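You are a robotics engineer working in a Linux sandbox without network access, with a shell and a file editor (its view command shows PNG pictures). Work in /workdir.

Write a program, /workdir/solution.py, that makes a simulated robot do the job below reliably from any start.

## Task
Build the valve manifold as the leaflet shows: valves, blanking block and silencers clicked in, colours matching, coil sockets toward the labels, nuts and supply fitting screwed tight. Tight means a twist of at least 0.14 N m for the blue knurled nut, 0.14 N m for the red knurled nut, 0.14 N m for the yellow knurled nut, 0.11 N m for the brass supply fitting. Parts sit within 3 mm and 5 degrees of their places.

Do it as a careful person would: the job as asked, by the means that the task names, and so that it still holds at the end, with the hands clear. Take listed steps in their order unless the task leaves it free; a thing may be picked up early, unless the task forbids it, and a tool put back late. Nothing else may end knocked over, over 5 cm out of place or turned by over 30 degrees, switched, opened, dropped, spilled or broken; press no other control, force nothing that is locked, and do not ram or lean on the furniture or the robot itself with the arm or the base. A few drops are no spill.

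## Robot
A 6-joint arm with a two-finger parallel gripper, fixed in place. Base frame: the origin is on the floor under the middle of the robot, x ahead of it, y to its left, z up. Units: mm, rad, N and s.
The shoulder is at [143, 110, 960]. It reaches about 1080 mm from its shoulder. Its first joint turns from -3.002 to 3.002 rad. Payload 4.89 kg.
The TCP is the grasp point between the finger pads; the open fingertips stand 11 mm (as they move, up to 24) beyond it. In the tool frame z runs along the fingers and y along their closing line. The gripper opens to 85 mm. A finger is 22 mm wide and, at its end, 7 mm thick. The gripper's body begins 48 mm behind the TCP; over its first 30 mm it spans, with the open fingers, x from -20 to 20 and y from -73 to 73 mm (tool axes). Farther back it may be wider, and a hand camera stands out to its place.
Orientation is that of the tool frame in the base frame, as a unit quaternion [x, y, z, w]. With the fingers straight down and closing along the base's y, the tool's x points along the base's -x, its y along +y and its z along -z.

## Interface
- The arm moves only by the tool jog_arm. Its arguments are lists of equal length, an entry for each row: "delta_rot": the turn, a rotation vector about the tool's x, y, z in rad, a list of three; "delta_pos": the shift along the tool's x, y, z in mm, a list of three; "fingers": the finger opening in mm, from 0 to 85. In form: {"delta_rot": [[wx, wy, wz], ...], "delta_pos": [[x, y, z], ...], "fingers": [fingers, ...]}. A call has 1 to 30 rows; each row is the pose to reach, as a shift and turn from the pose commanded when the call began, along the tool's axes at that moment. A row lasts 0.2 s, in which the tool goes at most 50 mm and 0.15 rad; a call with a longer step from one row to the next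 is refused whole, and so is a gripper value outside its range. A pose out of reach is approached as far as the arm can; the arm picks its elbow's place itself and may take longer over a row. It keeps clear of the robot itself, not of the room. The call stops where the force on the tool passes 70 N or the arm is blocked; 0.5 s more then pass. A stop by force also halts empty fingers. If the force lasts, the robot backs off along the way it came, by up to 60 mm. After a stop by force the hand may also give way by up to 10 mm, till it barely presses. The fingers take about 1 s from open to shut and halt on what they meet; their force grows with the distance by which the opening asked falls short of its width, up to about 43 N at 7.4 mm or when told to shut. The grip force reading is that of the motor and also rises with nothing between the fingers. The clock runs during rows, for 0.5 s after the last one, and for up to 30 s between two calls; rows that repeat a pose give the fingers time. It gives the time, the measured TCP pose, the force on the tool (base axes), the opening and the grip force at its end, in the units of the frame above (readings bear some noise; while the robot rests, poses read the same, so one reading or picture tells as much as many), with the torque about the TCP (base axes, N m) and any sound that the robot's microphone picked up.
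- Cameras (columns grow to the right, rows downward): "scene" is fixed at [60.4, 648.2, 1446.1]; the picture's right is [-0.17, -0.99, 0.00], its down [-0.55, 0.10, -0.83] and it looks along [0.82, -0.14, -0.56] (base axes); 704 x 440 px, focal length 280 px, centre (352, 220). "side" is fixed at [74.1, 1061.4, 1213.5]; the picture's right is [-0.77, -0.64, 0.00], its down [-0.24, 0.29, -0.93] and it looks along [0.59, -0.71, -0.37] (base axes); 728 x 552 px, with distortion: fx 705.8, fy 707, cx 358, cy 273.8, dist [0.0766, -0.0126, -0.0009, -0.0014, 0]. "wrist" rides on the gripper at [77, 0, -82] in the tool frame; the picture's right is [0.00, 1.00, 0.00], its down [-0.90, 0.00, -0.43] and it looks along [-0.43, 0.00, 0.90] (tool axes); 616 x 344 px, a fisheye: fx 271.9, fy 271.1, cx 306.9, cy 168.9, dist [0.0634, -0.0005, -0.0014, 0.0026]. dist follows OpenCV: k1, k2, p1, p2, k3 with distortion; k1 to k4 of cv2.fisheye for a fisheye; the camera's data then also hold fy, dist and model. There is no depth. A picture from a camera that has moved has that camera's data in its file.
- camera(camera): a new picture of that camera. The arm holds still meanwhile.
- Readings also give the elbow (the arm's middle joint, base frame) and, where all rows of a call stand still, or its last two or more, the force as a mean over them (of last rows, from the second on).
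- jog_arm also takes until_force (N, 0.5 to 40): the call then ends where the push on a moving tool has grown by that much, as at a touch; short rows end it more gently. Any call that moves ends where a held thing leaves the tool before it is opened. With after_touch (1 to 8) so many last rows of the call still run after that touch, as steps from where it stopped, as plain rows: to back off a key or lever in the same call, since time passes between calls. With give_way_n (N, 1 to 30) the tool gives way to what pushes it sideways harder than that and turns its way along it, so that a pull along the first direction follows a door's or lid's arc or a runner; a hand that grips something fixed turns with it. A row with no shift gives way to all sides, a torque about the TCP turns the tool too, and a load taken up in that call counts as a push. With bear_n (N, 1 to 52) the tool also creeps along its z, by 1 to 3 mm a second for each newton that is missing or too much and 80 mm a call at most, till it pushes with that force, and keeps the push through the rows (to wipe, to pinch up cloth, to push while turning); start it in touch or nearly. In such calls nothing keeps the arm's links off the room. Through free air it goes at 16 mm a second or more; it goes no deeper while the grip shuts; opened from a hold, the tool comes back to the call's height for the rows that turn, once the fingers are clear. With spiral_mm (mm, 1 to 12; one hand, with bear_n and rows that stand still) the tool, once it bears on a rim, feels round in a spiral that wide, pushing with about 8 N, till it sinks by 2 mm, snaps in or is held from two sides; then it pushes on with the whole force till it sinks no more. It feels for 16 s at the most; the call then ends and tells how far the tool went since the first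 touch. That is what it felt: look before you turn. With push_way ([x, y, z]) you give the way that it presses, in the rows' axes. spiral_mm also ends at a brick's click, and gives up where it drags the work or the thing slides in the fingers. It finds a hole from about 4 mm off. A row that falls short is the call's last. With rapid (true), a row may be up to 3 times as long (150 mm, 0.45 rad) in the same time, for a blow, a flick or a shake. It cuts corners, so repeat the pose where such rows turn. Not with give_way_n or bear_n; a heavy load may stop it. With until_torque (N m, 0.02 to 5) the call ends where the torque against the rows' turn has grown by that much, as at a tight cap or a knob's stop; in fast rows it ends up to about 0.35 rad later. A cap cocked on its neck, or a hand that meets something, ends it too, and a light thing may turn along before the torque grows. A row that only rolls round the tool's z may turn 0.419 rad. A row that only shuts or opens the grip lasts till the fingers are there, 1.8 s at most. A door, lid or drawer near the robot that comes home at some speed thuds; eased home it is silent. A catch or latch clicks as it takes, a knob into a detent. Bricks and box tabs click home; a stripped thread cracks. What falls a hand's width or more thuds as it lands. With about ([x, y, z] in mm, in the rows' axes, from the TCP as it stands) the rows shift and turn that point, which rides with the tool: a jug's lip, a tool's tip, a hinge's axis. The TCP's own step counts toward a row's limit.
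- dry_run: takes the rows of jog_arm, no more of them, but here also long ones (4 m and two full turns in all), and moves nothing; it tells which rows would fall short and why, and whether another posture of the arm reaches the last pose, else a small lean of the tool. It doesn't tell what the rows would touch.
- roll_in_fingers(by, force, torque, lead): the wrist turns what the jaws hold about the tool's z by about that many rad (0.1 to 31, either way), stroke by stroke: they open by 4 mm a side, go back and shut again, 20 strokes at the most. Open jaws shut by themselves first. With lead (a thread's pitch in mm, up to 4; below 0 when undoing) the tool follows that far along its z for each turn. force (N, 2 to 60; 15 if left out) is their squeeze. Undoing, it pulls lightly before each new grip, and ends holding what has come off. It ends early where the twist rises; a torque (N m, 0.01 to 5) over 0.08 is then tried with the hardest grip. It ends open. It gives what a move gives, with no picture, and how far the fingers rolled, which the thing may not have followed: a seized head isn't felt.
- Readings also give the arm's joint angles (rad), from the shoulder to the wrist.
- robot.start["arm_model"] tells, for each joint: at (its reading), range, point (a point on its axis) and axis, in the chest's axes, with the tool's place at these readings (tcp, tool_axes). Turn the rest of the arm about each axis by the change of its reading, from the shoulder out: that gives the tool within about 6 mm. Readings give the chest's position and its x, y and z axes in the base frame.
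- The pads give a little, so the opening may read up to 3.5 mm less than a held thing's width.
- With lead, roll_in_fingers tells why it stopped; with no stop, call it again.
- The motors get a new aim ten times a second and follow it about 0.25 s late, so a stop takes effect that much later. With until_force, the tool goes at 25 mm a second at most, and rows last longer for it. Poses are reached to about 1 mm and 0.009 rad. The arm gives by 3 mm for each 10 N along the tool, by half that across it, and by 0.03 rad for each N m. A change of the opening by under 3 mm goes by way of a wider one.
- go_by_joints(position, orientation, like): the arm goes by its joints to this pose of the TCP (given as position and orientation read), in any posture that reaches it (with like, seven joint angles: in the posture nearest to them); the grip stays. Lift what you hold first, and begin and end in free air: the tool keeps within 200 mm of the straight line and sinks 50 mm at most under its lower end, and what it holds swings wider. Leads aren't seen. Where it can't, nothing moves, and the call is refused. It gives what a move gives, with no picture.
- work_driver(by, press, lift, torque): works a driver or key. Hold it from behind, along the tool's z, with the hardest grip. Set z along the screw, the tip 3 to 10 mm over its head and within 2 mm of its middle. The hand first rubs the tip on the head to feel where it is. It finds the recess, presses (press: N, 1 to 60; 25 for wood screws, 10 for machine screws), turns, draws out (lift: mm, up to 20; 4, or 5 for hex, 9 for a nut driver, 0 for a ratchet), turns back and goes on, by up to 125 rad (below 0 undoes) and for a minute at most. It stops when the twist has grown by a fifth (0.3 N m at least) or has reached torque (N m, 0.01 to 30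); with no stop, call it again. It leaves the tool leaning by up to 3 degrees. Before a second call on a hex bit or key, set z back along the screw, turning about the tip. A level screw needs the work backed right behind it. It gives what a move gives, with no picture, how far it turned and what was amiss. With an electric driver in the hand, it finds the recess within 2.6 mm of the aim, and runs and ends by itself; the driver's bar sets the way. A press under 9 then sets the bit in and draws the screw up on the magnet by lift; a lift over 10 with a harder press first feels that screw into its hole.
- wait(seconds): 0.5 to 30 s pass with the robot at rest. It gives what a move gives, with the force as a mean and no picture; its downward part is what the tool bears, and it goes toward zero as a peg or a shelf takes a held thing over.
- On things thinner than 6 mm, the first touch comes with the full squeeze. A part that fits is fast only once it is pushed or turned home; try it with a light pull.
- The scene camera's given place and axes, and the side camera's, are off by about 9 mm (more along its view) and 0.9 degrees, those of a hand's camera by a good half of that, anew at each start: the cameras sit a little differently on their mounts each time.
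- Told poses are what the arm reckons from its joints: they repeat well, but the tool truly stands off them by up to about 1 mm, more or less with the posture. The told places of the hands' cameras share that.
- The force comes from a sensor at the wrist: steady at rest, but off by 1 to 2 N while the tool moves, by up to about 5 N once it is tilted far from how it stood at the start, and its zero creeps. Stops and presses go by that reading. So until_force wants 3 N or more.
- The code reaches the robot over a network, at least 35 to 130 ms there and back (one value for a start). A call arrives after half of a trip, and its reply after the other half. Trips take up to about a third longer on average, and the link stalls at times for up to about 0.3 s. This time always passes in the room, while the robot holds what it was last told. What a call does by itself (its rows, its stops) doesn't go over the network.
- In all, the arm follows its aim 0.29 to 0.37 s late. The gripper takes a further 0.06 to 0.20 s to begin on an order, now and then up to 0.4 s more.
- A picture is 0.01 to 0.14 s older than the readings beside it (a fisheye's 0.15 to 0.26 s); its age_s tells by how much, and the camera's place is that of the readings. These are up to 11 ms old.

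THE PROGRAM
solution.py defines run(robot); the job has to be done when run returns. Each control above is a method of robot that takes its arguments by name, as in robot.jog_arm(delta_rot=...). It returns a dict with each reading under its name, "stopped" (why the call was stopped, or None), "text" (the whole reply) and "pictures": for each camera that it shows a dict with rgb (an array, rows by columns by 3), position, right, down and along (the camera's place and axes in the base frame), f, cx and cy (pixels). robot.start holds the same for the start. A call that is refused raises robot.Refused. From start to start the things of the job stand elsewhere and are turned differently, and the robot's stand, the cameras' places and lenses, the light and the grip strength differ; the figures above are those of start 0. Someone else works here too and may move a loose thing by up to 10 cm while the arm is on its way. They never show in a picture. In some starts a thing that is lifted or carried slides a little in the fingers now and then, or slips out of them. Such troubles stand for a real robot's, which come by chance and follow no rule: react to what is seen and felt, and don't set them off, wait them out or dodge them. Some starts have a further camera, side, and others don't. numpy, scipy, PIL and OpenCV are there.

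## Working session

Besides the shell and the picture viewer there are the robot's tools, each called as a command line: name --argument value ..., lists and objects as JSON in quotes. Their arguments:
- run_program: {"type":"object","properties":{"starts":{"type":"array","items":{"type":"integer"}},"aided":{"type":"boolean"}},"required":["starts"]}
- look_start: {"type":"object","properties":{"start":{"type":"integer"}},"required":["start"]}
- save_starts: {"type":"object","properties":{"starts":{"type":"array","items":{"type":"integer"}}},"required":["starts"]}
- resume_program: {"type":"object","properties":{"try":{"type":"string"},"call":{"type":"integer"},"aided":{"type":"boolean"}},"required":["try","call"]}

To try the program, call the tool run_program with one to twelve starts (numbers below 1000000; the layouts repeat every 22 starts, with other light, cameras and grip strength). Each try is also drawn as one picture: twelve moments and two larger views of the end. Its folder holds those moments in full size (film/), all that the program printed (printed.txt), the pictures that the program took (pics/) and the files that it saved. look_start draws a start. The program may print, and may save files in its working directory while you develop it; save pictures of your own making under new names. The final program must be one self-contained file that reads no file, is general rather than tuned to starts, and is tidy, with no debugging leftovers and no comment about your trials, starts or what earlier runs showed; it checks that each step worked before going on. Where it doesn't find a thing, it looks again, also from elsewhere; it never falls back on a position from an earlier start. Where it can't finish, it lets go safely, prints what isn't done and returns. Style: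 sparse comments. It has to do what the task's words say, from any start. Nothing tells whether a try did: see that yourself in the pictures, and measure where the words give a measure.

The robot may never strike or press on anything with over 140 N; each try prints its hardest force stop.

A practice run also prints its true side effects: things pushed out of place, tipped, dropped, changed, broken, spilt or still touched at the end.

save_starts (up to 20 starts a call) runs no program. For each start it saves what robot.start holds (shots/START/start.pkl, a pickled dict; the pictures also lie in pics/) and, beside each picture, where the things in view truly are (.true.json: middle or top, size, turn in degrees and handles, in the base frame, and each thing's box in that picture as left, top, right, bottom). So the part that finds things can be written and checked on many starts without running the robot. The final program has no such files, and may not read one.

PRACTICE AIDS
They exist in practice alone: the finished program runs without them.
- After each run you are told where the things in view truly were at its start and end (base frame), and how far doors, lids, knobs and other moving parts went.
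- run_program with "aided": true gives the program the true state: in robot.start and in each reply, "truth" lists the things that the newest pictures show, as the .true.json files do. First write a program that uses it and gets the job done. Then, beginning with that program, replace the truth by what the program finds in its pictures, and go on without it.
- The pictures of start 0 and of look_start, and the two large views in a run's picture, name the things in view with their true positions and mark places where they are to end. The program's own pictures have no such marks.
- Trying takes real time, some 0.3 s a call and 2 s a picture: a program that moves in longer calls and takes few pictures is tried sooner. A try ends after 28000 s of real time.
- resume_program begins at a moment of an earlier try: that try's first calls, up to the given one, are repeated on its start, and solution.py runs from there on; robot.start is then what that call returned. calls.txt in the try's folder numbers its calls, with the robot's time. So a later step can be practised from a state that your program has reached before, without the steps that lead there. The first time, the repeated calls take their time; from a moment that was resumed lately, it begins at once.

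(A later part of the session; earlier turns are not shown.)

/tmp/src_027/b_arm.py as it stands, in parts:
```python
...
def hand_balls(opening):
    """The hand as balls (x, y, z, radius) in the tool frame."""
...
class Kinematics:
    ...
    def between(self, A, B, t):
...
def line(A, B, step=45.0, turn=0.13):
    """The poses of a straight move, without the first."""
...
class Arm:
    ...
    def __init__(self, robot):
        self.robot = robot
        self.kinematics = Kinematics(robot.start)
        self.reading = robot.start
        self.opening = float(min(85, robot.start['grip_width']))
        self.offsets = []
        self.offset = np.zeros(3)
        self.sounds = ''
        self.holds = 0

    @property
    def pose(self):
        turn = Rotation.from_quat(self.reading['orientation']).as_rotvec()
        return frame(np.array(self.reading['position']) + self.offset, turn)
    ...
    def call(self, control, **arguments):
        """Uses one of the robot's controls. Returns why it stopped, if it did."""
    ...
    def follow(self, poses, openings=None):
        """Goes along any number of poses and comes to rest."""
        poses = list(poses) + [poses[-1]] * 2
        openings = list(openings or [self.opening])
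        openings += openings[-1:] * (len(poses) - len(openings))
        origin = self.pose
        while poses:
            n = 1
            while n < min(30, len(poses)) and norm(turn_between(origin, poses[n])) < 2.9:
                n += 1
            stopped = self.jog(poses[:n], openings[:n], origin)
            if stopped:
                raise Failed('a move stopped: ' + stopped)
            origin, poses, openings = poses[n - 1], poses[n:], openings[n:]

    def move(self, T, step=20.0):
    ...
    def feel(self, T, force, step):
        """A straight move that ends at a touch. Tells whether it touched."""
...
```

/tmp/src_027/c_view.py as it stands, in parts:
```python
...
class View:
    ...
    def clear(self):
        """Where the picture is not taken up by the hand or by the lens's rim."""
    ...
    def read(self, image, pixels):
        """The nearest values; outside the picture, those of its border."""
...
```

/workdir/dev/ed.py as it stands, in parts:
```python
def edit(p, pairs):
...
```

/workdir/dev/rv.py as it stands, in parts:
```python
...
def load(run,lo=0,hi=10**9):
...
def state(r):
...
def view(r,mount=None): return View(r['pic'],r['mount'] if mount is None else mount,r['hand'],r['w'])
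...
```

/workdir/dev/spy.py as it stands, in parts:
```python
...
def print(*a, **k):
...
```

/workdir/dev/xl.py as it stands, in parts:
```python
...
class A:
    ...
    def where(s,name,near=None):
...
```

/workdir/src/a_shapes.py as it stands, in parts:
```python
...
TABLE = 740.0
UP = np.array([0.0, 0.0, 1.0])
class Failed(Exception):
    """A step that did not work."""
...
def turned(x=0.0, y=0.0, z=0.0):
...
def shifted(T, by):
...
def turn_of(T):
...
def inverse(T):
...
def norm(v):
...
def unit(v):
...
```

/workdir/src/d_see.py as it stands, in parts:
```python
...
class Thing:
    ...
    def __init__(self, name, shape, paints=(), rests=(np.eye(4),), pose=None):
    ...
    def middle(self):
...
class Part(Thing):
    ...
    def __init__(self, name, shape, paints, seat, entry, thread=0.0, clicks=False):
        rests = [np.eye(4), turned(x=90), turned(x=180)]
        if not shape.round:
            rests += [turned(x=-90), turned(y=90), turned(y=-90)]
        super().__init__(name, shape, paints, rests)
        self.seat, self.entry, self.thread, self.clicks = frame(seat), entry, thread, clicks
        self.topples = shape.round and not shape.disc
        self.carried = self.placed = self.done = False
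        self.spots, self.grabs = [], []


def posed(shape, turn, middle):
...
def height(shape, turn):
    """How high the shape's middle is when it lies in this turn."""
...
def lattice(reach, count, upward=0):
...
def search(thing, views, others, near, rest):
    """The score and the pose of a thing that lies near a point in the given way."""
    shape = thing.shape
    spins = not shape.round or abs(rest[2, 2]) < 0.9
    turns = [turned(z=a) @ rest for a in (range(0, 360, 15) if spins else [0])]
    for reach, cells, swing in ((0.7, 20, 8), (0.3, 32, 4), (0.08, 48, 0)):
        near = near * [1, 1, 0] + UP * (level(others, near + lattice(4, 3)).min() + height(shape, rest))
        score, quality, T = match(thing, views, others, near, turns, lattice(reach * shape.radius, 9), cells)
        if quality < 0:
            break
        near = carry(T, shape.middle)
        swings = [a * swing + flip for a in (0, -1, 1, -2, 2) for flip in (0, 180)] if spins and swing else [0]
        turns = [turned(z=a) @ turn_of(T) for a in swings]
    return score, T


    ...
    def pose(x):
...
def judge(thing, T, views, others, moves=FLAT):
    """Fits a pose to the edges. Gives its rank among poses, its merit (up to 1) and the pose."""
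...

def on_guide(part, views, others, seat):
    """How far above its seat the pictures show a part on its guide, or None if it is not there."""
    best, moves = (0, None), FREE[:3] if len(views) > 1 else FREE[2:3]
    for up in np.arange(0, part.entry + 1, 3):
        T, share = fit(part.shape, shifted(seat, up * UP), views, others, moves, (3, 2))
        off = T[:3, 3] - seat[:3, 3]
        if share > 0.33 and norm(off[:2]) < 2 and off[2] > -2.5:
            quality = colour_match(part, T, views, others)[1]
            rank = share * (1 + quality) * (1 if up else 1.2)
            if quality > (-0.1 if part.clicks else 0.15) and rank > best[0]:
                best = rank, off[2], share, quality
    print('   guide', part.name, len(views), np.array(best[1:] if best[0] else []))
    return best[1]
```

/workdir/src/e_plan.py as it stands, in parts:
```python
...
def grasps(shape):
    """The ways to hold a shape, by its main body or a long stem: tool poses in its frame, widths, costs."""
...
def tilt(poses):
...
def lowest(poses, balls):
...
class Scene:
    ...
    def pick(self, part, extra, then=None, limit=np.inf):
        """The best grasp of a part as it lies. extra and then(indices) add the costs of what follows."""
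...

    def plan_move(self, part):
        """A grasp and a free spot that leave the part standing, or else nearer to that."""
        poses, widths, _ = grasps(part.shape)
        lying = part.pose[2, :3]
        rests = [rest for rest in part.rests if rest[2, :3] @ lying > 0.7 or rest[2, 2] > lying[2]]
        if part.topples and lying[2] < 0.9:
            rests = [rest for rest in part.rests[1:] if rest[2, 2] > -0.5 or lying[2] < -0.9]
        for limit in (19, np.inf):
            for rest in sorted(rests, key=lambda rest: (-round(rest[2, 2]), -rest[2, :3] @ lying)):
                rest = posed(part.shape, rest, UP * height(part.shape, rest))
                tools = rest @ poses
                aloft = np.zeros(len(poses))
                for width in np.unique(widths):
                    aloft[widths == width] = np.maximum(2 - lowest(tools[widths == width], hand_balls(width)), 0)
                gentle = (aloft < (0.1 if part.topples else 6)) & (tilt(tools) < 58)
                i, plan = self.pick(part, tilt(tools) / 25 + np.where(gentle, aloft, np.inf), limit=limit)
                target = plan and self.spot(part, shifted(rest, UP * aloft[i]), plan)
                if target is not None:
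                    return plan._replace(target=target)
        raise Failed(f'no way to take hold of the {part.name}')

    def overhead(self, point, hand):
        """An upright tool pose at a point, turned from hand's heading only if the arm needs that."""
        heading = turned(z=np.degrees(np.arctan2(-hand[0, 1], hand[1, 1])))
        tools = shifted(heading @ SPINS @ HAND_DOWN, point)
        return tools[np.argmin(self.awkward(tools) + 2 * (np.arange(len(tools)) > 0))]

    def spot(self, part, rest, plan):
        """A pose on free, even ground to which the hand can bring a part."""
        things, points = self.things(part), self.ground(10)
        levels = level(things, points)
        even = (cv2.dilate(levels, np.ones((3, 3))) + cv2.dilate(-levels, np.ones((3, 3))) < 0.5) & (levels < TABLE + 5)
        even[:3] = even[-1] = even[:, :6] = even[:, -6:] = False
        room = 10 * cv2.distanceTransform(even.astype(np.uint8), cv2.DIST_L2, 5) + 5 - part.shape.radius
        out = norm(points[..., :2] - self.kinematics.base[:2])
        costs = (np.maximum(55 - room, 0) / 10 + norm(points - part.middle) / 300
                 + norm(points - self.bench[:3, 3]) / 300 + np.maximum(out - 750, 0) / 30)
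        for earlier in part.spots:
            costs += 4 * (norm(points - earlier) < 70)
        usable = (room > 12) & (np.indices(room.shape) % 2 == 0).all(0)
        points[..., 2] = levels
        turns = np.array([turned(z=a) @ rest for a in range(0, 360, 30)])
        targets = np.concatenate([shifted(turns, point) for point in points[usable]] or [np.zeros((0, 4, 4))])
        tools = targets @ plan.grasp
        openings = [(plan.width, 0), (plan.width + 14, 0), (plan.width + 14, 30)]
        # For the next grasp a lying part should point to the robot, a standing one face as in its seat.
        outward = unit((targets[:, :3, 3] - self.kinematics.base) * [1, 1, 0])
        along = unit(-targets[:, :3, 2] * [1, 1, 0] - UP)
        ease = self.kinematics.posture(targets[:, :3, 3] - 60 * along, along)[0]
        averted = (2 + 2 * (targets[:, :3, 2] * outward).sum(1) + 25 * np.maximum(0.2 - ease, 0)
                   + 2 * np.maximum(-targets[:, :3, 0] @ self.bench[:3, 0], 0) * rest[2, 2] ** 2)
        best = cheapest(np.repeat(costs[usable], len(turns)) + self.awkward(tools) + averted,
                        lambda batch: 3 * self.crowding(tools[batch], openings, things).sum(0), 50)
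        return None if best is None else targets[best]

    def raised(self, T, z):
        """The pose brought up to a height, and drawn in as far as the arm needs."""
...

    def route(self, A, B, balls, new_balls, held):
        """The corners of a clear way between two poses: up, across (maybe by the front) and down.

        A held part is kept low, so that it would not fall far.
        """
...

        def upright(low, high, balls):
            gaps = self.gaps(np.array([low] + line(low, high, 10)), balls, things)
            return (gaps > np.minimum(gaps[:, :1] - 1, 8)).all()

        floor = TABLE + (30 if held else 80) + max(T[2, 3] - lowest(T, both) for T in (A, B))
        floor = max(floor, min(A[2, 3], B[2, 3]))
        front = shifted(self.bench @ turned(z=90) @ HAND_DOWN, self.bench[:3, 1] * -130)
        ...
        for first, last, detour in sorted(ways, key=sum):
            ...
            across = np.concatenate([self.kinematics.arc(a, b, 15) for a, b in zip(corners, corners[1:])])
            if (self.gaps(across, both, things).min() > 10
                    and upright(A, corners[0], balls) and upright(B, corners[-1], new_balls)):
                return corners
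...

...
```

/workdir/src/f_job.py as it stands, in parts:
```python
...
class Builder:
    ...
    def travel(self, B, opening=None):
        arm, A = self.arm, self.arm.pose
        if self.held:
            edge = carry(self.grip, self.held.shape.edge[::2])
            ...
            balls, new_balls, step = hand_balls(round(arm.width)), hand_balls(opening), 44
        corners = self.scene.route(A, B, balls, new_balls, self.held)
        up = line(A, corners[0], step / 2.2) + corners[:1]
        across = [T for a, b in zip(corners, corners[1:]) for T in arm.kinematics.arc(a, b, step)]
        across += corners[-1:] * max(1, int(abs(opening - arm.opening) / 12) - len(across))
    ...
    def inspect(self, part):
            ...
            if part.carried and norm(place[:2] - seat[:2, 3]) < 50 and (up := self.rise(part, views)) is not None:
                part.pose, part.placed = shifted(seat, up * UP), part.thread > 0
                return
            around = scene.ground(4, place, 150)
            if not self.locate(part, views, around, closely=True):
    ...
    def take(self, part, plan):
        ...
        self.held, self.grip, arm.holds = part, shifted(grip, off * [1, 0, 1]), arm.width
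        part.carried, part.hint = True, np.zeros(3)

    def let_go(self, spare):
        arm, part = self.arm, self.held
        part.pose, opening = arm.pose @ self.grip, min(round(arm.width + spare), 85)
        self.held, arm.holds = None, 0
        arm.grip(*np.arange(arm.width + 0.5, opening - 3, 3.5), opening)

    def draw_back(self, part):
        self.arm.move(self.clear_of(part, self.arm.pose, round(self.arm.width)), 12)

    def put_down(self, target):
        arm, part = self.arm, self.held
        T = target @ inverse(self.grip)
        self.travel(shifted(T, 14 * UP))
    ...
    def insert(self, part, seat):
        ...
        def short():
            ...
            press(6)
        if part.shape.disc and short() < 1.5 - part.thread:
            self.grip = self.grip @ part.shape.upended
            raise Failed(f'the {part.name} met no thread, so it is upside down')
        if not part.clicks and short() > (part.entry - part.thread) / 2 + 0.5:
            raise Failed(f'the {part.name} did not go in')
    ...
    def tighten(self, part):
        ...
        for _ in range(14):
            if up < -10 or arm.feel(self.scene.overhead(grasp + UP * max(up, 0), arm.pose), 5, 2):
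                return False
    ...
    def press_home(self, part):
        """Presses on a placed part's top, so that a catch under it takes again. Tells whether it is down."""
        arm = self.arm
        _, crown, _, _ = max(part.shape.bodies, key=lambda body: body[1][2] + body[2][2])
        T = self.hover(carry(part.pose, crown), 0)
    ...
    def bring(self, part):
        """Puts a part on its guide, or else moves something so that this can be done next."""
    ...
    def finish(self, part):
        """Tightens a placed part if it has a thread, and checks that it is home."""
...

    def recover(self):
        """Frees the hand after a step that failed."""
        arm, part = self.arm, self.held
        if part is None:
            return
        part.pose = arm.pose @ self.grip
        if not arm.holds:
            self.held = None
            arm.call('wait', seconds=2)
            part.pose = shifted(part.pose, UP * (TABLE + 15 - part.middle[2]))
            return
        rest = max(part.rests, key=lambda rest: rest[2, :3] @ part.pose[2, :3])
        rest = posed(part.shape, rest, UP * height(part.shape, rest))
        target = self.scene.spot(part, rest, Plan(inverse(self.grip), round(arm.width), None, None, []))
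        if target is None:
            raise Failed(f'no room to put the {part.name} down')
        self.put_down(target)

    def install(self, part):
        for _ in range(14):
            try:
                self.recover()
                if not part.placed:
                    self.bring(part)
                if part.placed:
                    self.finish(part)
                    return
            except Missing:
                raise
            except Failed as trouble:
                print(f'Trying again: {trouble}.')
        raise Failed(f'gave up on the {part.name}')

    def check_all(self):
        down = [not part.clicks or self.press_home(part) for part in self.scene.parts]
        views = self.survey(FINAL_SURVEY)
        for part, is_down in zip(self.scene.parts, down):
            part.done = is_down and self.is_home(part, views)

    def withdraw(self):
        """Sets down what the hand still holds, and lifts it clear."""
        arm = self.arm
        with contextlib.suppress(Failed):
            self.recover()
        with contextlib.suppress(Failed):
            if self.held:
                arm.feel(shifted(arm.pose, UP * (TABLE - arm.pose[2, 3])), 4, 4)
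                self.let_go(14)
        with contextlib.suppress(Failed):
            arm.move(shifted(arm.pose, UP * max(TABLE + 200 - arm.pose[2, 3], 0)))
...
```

```bash
cd /workdir && export OMP_NUM_THREADS=1 OPENBLAS_NUM_THREADS=1; python3 - <<'E'
exec(open('dev/ed.py').read())
edit('src/b_arm.py',[
("        self.holds = 0\n\n    @property\n    def pose","        self.holds = 0\n        self.knocks = 0\n\n    @property\n    def pose"),
("""            if stopped:
                raise Failed('a move stopped: ' + stopped)""","""            if stopped:
                self.knocks += 'force' in stopped
                raise Failed('a move stopped: ' + stopped)"""),
])
between('src/e_plan.py','    def plan_move','    def overhead','''    def plan_move(self, part):
        """A grasp and a free spot that leave the part standing, or else nearer to that."""
        poses, widths, _ = grasps(part.shape)
        lying = part.pose[2, :3]
        rests = [rest for rest in part.rests if rest[2, :3] @ lying > 0.7 or rest[2, 2] > lying[2]]
        if part.topples and lying[2] < 0.9:
            rests = [rest for rest in part.rests[1:] if rest[2, 2] > -0.5 or lying[2] < -0.9]
        for limit in (19, np.inf):
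            for rest in sorted(rests, key=lambda rest: (-round(rest[2, 2]), -rest[2, :3] @ lying)):
                tools = rest @ poses
                aloft = np.zeros(len(poses))
                for width in np.unique(widths):
                    aloft[widths == width] = np.maximum(2 - lowest(tools[widths == width], hand_balls(width)), 0)
                gentle = (aloft < (0.1 if part.topples else 6)) & (tilt(tools) < 58)
                i, plan = self.pick(part, tilt(tools) / 25 + np.where(gentle, aloft, np.inf), limit=limit)
                target = plan and self.spot(part, rest, plan.grasp, plan.width)
                if target is not None:
                    return plan._replace(target=target)
        raise Failed(f'no way to take hold of the {part.name}')

''')
edit('src/e_plan.py',[
('''    def spot(self, part, rest, plan):
        """A pose on free, even ground to which the hand can bring a part."""
''','''    def spot(self, part, rest, grasp, width):
        """A pose on free, even ground to which the hand can bring a part, or None."""
        rest = shifted(rest, UP * max(2 - lowest(rest @ grasp, hand_balls(width)), 0))
'''),
("""        tools = targets @ plan.grasp
        openings = [(plan.width, 0), (plan.width + 14, 0), (plan.width + 14, 30)]
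""","""        tools = targets @ grasp
        openings = [(width, 0), (width + 14, 0), (width + 14, 30)]
"""),
("""    def route(self, A, B, balls, new_balls, held):""",'''    def passable(self, A, B, balls, things):
        """Whether a straight move keeps clear of things, or at least comes no nearer to them."""
        gaps = self.gaps(np.array([A] + line(A, B, 10)), balls, things)
        return (gaps > np.minimum(gaps[:, :1] - 1, 8)).all()

    def way_out(self, A, balls, held):
        """The nearest pose from which the hand can rise: back along the fingers, or aside."""
        things = self.things(held)
        ways = np.vstack([-A[:3, 2], unit(lattice(1, 3) + UP / 2)])
        for T in [A] + [shifted(A, way * far) for way in ways for far in (15, 30, 50)]:
            if self.passable(A, T, balls, things) and self.passable(T, self.raised(T, TABLE + 150), balls, things):
                return T
        return A

    def route(self, A, B, balls, new_balls, held):'''),
("""
        def upright(low, high, balls):
            gaps = self.gaps(np.array([low] + line(low, high, 10)), balls, things)
            return (gaps > np.minimum(gaps[:, :1] - 1, 8)).all()

""",""),
("""            if (self.gaps(across, both, things).min() > 10
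                    and upright(A, corners[0], balls) and upright(B, corners[-1], new_balls)):""",
"""            if (self.gaps(across, both, things).min() > 10 and self.passable(A, corners[0], balls, things)
                    and self.passable(B, corners[-1], new_balls, things)):"""),
])
edit('src/d_see.py',[
("""        super().__init__(name, shape, paints, rests)
""","""        super().__init__(name, shape, paints, [posed(shape, rest, UP * height(shape, rest)) for rest in rests])
"""),
("    turns = [turned(z=a) @ rest for a in (range","    turns = [turned(z=a) @ turn_of(rest) for a in (range"),
])
edit('src/f_job.py',[
("""        arm, A = self.arm, self.arm.pose
        if self.held:""","""        arm = self.arm
        if self.held:"""),
("""        corners = self.scene.route(A, B, balls, new_balls, self.held)
        up = line(A, corners[0], step / 2.2) + corners[:1]
""","""        A = self.scene.way_out(arm.pose, balls, self.held)
        corners = self.scene.route(A, B, balls, new_balls, self.held)
        out = line(arm.pose, A, 8) + [A] if norm(A[:3, 3] - arm.pose[:3, 3]) > 1 else []
        up = out + line(A, corners[0], step / 2.2) + corners[:1]
"""),
("""        if part.shape.disc and short() < 1.5 - part.thread:
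            self.grip = self.grip @ part.shape.upended
            raise Failed(f'the {part.name} met no thread, so it is upside down')
""",""),
("""                part.pose, part.placed = shifted(seat, up * UP), part.thread > 0
                return
""","""                part.pose = shifted(seat, up * UP)
                if part.shape.disc and is_upended(part, views, scene.things(part)):
                    part.pose = part.pose @ part.shape.upended
                part.placed = part.thread > 0 and part.pose[2, 2] > 0
                return
"""),
("""        part.carried, part.hint = True, np.zeros(3)
""","""        part.carried, part.hint = True, np.zeros(3)
        if norm(part.pose[:2, 3] - (self.scene.bench @ part.seat)[:2, 3]) < 6:
            self.draw_off(part)

    def draw_off(self, part):
        \"\"\"Draws the held part gently up its guide. One that holds fast is left in place.\"\"\"
        arm, T = self.arm, self.arm.pose
        if arm.feel(shifted(T, 8 * UP), 4, 0.5):
            arm.move(T, 2)
            self.let_go(10)
            self.draw_back(part)
            part.placed = True
            raise Failed(f'the {part.name} is already fast')
"""),
("if up < -10 or arm.feel","if up < -4 or arm.feel"),
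])
between('src/f_job.py','    def recover','    def check_all','''    def recover(self):
        """Frees the hand after a step that failed: on a free spot, or else just where it is."""
        arm, part = self.arm, self.held
        if arm.holds:
            part.pose = arm.pose @ self.grip
            rest = max(part.rests, key=lambda rest: rest[2, :3] @ part.pose[2, :3])
            target = self.scene.spot(part, rest, inverse(self.grip), round(arm.width))
            with contextlib.suppress(Failed):
                if target is not None:
                    self.put_down(target)
        if arm.holds:
            arm.feel(shifted(arm.pose, UP * (TABLE - arm.pose[2, 3])), 4, 2)
            self.let_go(6)
            self.draw_back(part)
        elif self.held:
            self.held, part.pose = None, arm.pose @ self.grip
            part.pose = shifted(part.pose, UP * (TABLE + 15 - part.middle[2]))
            arm.call('wait', seconds=2)

    def install(self, part):
        for _ in range(16):
            if self.arm.knocks > 1:
                raise Failed('the hand met something unseen twice')
            try:
                self.recover()
                if not part.placed:
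                    self.bring(part)
                if part.placed:
                    self.finish(part)
                    return
            except Missing:
                raise
            except Failed as trouble:
                print(f'Trying again: {trouble}.')
        raise Failed(f'gave up on the {part.name}')

''')
between('src/f_job.py','    def withdraw','\n\ndef run','''    def withdraw(self):
        """Sets down what the hand still holds, and lifts it clear."""
        arm, scene = self.arm, self.scene
        with contextlib.suppress(Failed):
            self.recover()
        with contextlib.suppress(Failed):
            if arm.pose[2, 3] < TABLE + 200 and scene.bench is not None:
                arm.move(scene.way_out(arm.pose, hand_balls(round(arm.width)), None))
                arm.move(scene.raised(arm.pose, TABLE + 200))
''')
edit('src/d_see.py',[("def on_guide(",'''def is_upended(part, views, others):
    """Whether a nut shows its collar on top. Its faint edges never fit as well as the plain top does."""
    upright, upended = (judge(part, T, views, others)[0] for T in (part.pose, part.pose @ part.shape.upended))
    print('   upended', round(upright / (upended + 1e-9), 2))
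    return upright < 1.3 * upended


def on_guide(''')])
E
grep -n "rests" src/*.py; cat > dev/t40.py <<'E'
# way-up ratio of nuts on their guides (true upright: final views; inverted: start3)
exec(open('/workdir/dev/rv.py').read())
R=load('027_start3',76,83)
for ids in ((77,78),(80,81)):
    S,P=state(R[ids[-1]]); p=P['blue nut']; p.pose=S.bench@p.seat; is_upended(p,[view(R[i]) for i in ids],S.things(p))
for run in sys.argv[1:]:
    R=load(run); S,P=state(R[-1]); print(run)
    for n in ('blue','red','yellow'):
        p=P[n+' nut']; is_upended(p,[view(r) for r in R[-3:]],S.things(p))
E
python3 dev/t40.py 030_start1 030_start5 030_start7 027_start4 027_start6 027_start13 027_start16 027_start41 | tr '\n' ' '
```

```text
src/d_see.py:40:    rests are the ways it can lie, its usual one first. hint is the way its z points, if that is known.
src/d_see.py:43:    def __init__(self, name, shape, paints=(), rests=(np.eye(4),), pose=None):
src/d_see.py:44:        self.name, self.shape, self.paints, self.rests, self.pose = name, shape, paints, rests, pose
src/d_see.py:68:        rests = [np.eye(4), turned(x=90), turned(x=180)]
src/d_see.py:70:            rests += [turned(x=-90), turned(y=90), turned(y=-90)]
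src/d_see.py:71:        super().__init__(name, shape, paints, [posed(shape, rest, UP * height(shape, rest)) for rest in rests])
src/d_see.py:301:    for rest in thing.rests:
src/d_see.py:340:        found = [search(thing, near_views, others, near, rest) for rest in thing.rests]
src/e_plan.py:191:        rests = [rest for rest in part.rests if rest[2, :3] @ lying > 0.7 or rest[2, 2] > lying[2]]
src/e_plan.py:193:            rests = [rest for rest in part.rests[1:] if rest[2, 2] > -0.5 or lying[2] < -0.9]
src/e_plan.py:195:            for rest in sorted(rests, key=lambda rest: (-round(rest[2, 2]), -rest[2, :3] @ lying)):
src/f_job.py:267:        """Screws down a part that rests on its thread. Tells whether it got tight."""
src/f_job.py:338:            rest = max(part.rests, key=lambda rest: rest[2, :3] @ part.pose[2, :3])
   upended 0.57    upended 0.67 030_start1    upended 2.7    upended 0.0    upended 0.0 030_start5    upended 4.95    upended 3.81    upended 5.22 030_start7    upended 2.63    upended 3.11    upended 3.9 027_start4    upended 2.11    upended 2.65    upended 3.51 027_start6    upended 2.71    upended 3.67    upended 4.84 027_start13    upended 2.37    upended 2.6    upended 4.35 027_start16    upended 4.84    upended 3.12    upended 4.11 027_start41    upended 2.46    upended 3.34    upended 4.73 
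```

```bash
cd /workdir && ls && wc -l src/*.py && cat build.sh && cat dev/t40.py && cat src/a_shapes.py
```

```text
__pycache__
build.sh
dev
exp
mont.py
pics
resume.sh
runs
shots
solution.py
src
start0
sv.py
tt.py
v
  230 src/a_shapes.py
  217 src/b_arm.py
  176 src/c_view.py
  380 src/d_see.py
  303 src/e_plan.py
  397 src/f_job.py
 1703 total
#!/bin/sh
# ./build.sh [spy]
cd /workdir
cat src/[a-z]_*.py > solution.py
[ "$1" = spy ] && cat dev/spy.py >> solution.py
python3 -m py_compile solution.py && wc -l solution.py
# way-up ratio of nuts on their guides (true upright: final views; inverted: start3)
exec(open('/workdir/dev/rv.py').read())
R=load('027_start3',76,83)
for ids in ((77,78),(80,81)):
    S,P=state(R[ids[-1]]); p=P['blue nut']; p.pose=S.bench@p.seat; is_upended(p,[view(R[i]) for i in ids],S.things(p))
for run in sys.argv[1:]:
    R=load(run); S,P=state(R[-1]); print(run)
    for n in ('blue','red','yellow'):
        p=P[n+' nut']; is_upended(p,[view(r) for r in R[-3:]],S.things(p))
"""Builds the valve manifold: supply fitting, valves, blanking block, silencers, coils, nuts.

Things are found by fitting solid models to the hand camera's pictures. Poses are 4 x 4
matrices in mm. A part's frame has its origin under its foot, z up and -y toward the labels.
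"""
import collections
import contextlib
import functools
import itertools

import cv2
import numpy as np
from numpy.lib.stride_tricks import sliding_window_view
from scipy.ndimage import binary_dilation
from scipy.optimize import least_squares
from scipy.spatial.transform import Rotation

TABLE = 740.0
UP = np.array([0.0, 0.0, 1.0])


class Failed(Exception):
    """A step that did not work."""


class Missing(Failed):
    """A thing that is nowhere to be seen."""


# ---------------------------------------------------------------- geometry

def frame(at=(0, 0, 0), turn=(0, 0, 0)):
    T = np.eye(4)
    T[:3, :3] = Rotation.from_rotvec(turn).as_matrix()
    T[:3, 3] = at
    return T


def turned(x=0.0, y=0.0, z=0.0):
    return frame(turn=np.radians([x, y, z]))


def shifted(T, by):
    T = T.copy()
    T[..., :3, 3] += by
    return T


def turn_of(T):
    return shifted(T, -T[:3, 3])


def inverse(T):
    return np.linalg.inv(T)


def carry(T, points):
    return points @ np.swapaxes(T[..., :3, :3], -1, -2) + (T[..., None, :3, 3] if T.ndim > 2 else T[:3, 3])


def norm(v):
    return np.linalg.norm(v, axis=-1)


def unit(v):
    return v / (norm(v)[..., None] + 1e-12)


def angle(a, b):
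    return np.degrees(np.arccos(np.clip((unit(a) * unit(b)).sum(-1), -1, 1)))


def turn_between(A, B):
    return Rotation.from_matrix(A[:3, :3].T @ B[:3, :3]).as_rotvec()


HAND_DOWN = turned(y=180)


# ---------------------------------------------------------------- solid models

(GREEN, RED, YELLOW, BLUE, CYAN, BRONZE, BRASS, BLACK, GREY, WHITE, CREAM, METAL, SLATE, PAPER,
 MIXED) = range(15)


def box(width, length, z0, z1, paint, x=0.0, y=0.0):
    return False, (x, y, (z0 + z1) / 2), (width / 2, length / 2, (z1 - z0) / 2), paint


def rod(radius, z0, z1, paint, x=0.0, y=0.0):
    return True, (x, y, (z0 + z1) / 2), (radius, radius, (z1 - z0) / 2), paint


class Shape:
    """A union of boxes and upright cylinders, the main one first. Very thin ones are marks and holes."""

    def __init__(self, solids, spacing=3.0):
        self.solids = [(r, np.array(c, float), np.array(h, float), p) for r, c, h, p in solids]
        self.bodies = [s for s in self.solids if s[2].min() > 0.2]
        self.low = np.min([c - h for _, c, h, _ in self.bodies], 0)
        self.high = np.max([c + h for _, c, h, _ in self.bodies], 0)
        self.middle = self.bodies[0][1]
        self.round = all(is_round for is_round, *_ in self.bodies)
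        self.disc = self.round and self.high[2] < 2 * self.high[0]
        self.upended = frame(UP * self.high[2]) @ turned(x=180)
        self.paints = sorted({s[3] for s in self.solids})
        self.spacing = spacing
        lines = [line for s in self.solids for line in self._edges(*s[:3])]
        self.edge, self.tangent = (np.vstack(v) for v in zip(*lines))
        self.radius = norm(self.edge - self.middle).max() + spacing / 2

    def _line(self, a, b):
        n = int(max(1, round(norm(b - a) / self.spacing)))
        return a + np.outer((np.arange(n) + 0.5) / n, b - a), np.tile(unit(b - a), (n, 1))

    def _edges(self, is_round, c, h):
        sides = [(-1, 1) if v > 0.2 else (0,) for v in h]
        if is_round:
            a = np.linspace(0, 2 * np.pi, int(max(12, 8 * h[0] / self.spacing)), endpoint=False)
            ring = np.c_[np.cos(a), np.sin(a), 0 * a]
            for s in sides[2]:
                yield c + ring * h + s * h * UP, np.cross(UP, ring)
            return
        for k in np.flatnonzero(h > 0.2):
            for s in itertools.product(*[(0,) if i == k else sides[i] for i in range(3)]):
                along = h * np.eye(3)[k]
                yield self._line(c + s * h - along, c + s * h + along)

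    def outline(self, eye):
        """The edge points seen from an eye in the shape's frame, and their directions."""
        lines = [(self.edge, self.tangent)]
        for is_round, c, h, _ in self.bodies:
            d = eye - c
            if is_round and np.hypot(d[0], d[1]) > h[0]:
                for side in (-1, 1):
                    a = np.arctan2(d[1], d[0]) + side * np.arccos(h[0] / np.hypot(d[0], d[1]))
                    p = c + h * [np.cos(a), np.sin(a), 0]
                    lines.append(self._line(p - h * UP, p + h * UP))
        points, tangents = (np.vstack(v) for v in zip(*lines))
        seen = ~self.hides(points, eye)
        return points[seen], tangents[seen]

    @staticmethod
    def _entry(is_round, c, h, origin, ray):
        o = origin - c
        ray = np.where(abs(ray) < 1e-7, 1e-7, ray)
        spans = [((-h[k] - o[..., k]) / ray[..., k], (h[k] - o[..., k]) / ray[..., k])
                 for k in ((2,) if is_round else (0, 1, 2))]
        near, far = 0.0, np.inf
        for a, b in spans:
            near, far = np.maximum(near, np.minimum(a, b)), np.minimum(far, np.maximum(a, b))
        if is_round:
            a = ray[..., 0] ** 2 + ray[..., 1] ** 2
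            b = o[..., 0] * ray[..., 0] + o[..., 1] * ray[..., 1]
            root = np.sqrt(np.maximum(b * b - a * (o[..., 0] ** 2 + o[..., 1] ** 2 - h[0] ** 2), 0))
            near, far = np.maximum(near, (-b - root) / a), np.minimum(far, (-b + root) / a)
        return np.where(far > near, near, np.inf)

    def cast(self, origin, ray):
        """The distance to the shape along each ray, and the paint met (-1 for none)."""
        depth, paints = np.inf, -1
        for is_round, c, h, paint in self.solids:
            t = self._entry(is_round, c, h, origin, ray)
            paints = np.where(t < depth, paint, paints)
            depth = np.minimum(depth, t)
        return depth, paints

    def hides(self, points, eye):
        hidden = np.zeros(points.shape[:-1], bool)
        for is_round, c, h, _ in self.bodies:
            hidden |= self._entry(is_round, c, h - 0.15, points, eye - points) < 1
        return hidden

    def distance(self, points):
        least = np.inf
        for is_round, c, h, _ in self.bodies:
            q = abs(points - c)
            if is_round:
                q = np.stack([np.hypot(q[..., 0], q[..., 1]) - h[0], q[..., 2] - h[2]], -1)
            else:
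                q = q - h
            least = np.minimum(least, norm(np.maximum(q, 0)) + np.minimum(q.max(-1), 0))
        return least


def tray(width, length, paint):
    rims = [box(3, length, 0, 10, paint, x=s * (width - 3) / 2) for s in (-1, 1)]
    rims += [box(width, 3, 0, 10, paint, y=s * (length - 3) / 2) for s in (-1, 1)]
    return Shape([box(width - 6, length - 6, 0, 4, paint)] + rims, 10)


DECK = 36.0
STATION = {BLUE: -72.0, RED: -24.0, YELLOW: 24.0, GREY: 72.0}
SUPPLY = (-124.0, 0.0)
EXHAUSTS = ((122.0, 20.0), (122.0, -20.0))
STEM_Y = 12.0
DECK_MARKS = ([box(23, 62, DECK, DECK + 0.1, paint, x) for paint, x in STATION.items()]
              + [rod(6.2, DECK, DECK + 0.1, METAL, *SUPPLY)]
              + [rod(4.2, DECK, DECK + 0.1, METAL, *hole) for hole in EXHAUSTS])
MANIFOLD_TOP = Shape([box(290, 72, DECK - 0.5, DECK, METAL)] + DECK_MARKS, 4)
MANIFOLD = Shape([box(290, 72, 6, DECK, METAL), box(320, 100, 0, 6, METAL)] + DECK_MARKS
                 + [box(27, 16, 10, 22, MIXED, x, -43) for x in STATION.values()]
                 + [box(170, 0.1, 6, DECK, MIXED, y=-36.1)]
                 + [rod(r, DECK, DECK + 6, MIXED, x, y)
                    for x in STATION.values() for r, y in ((5, -20), (3, 20))], 8)


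def valve(paint):
    return Shape([box(24, 64, 0, 26, paint), box(24, 4.5, 26, 32, paint, y=29.75),
                  rod(4.8, 26, 52, METAL, y=STEM_Y), rod(3.6, 52, 64, METAL, y=STEM_Y),
                  rod(3.5, 26, 26.3, WHITE, y=-24), box(17, 0.1, 7, 19, WHITE, y=-32.05)])


def nut(paint):
    return Shape([rod(11, 4.3, 12, paint), rod(7.8, 0, 4.3, paint),
                  rod(4.3, -0.1, 0, paint), rod(4.3, 12, 12.1, paint)], 2)


BLANK = Shape([box(24, 64, 0, 18, GREY), box(20, 8, 18, 18.1, WHITE, y=-20)])
COIL = Shape([box(24, 30, 0, 28, BLACK), box(18, 10, 11, 25, WHITE, y=-20),
              rod(5.5, -0.1, 0, BLACK), rod(5.5, 28, 28.1, BLACK)], 2.5)
SILENCER = Shape([rod(7.5, 17, 40.5, BRONZE), rod(6.4, 40.5, 42, BRONZE), rod(7.9, 12, 17, BLACK),
                  rod(3.5, 0, 12, BLACK)], 2)
FITTING = Shape([rod(11, 8, 24, BRASS), rod(4.5, 0, 8, BRASS), rod(7, 24, 29, CYAN),
                 rod(3.7, 29, 29.1, BLACK)], 2)
LEAFLET = Shape([box(420, 3, 0, 297, PAPER)], 10)
LEAFLET_LEAN = 28
LEAFLET_PROP = Shape([box(420, 135, 0, 100, MIXED, y=127.5), box(420, 75, 0, 200, MIXED, y=157.5)], 100)
BENCH = Shape([box(1150, 700, -30, 0, GREEN, y=90)], 100)
KEEP_OUT = Shape([box(600, 1400, -30, 350, MIXED, x=-880), box(2000, 400, -30, 900, MIXED, y=650)], 500)
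```

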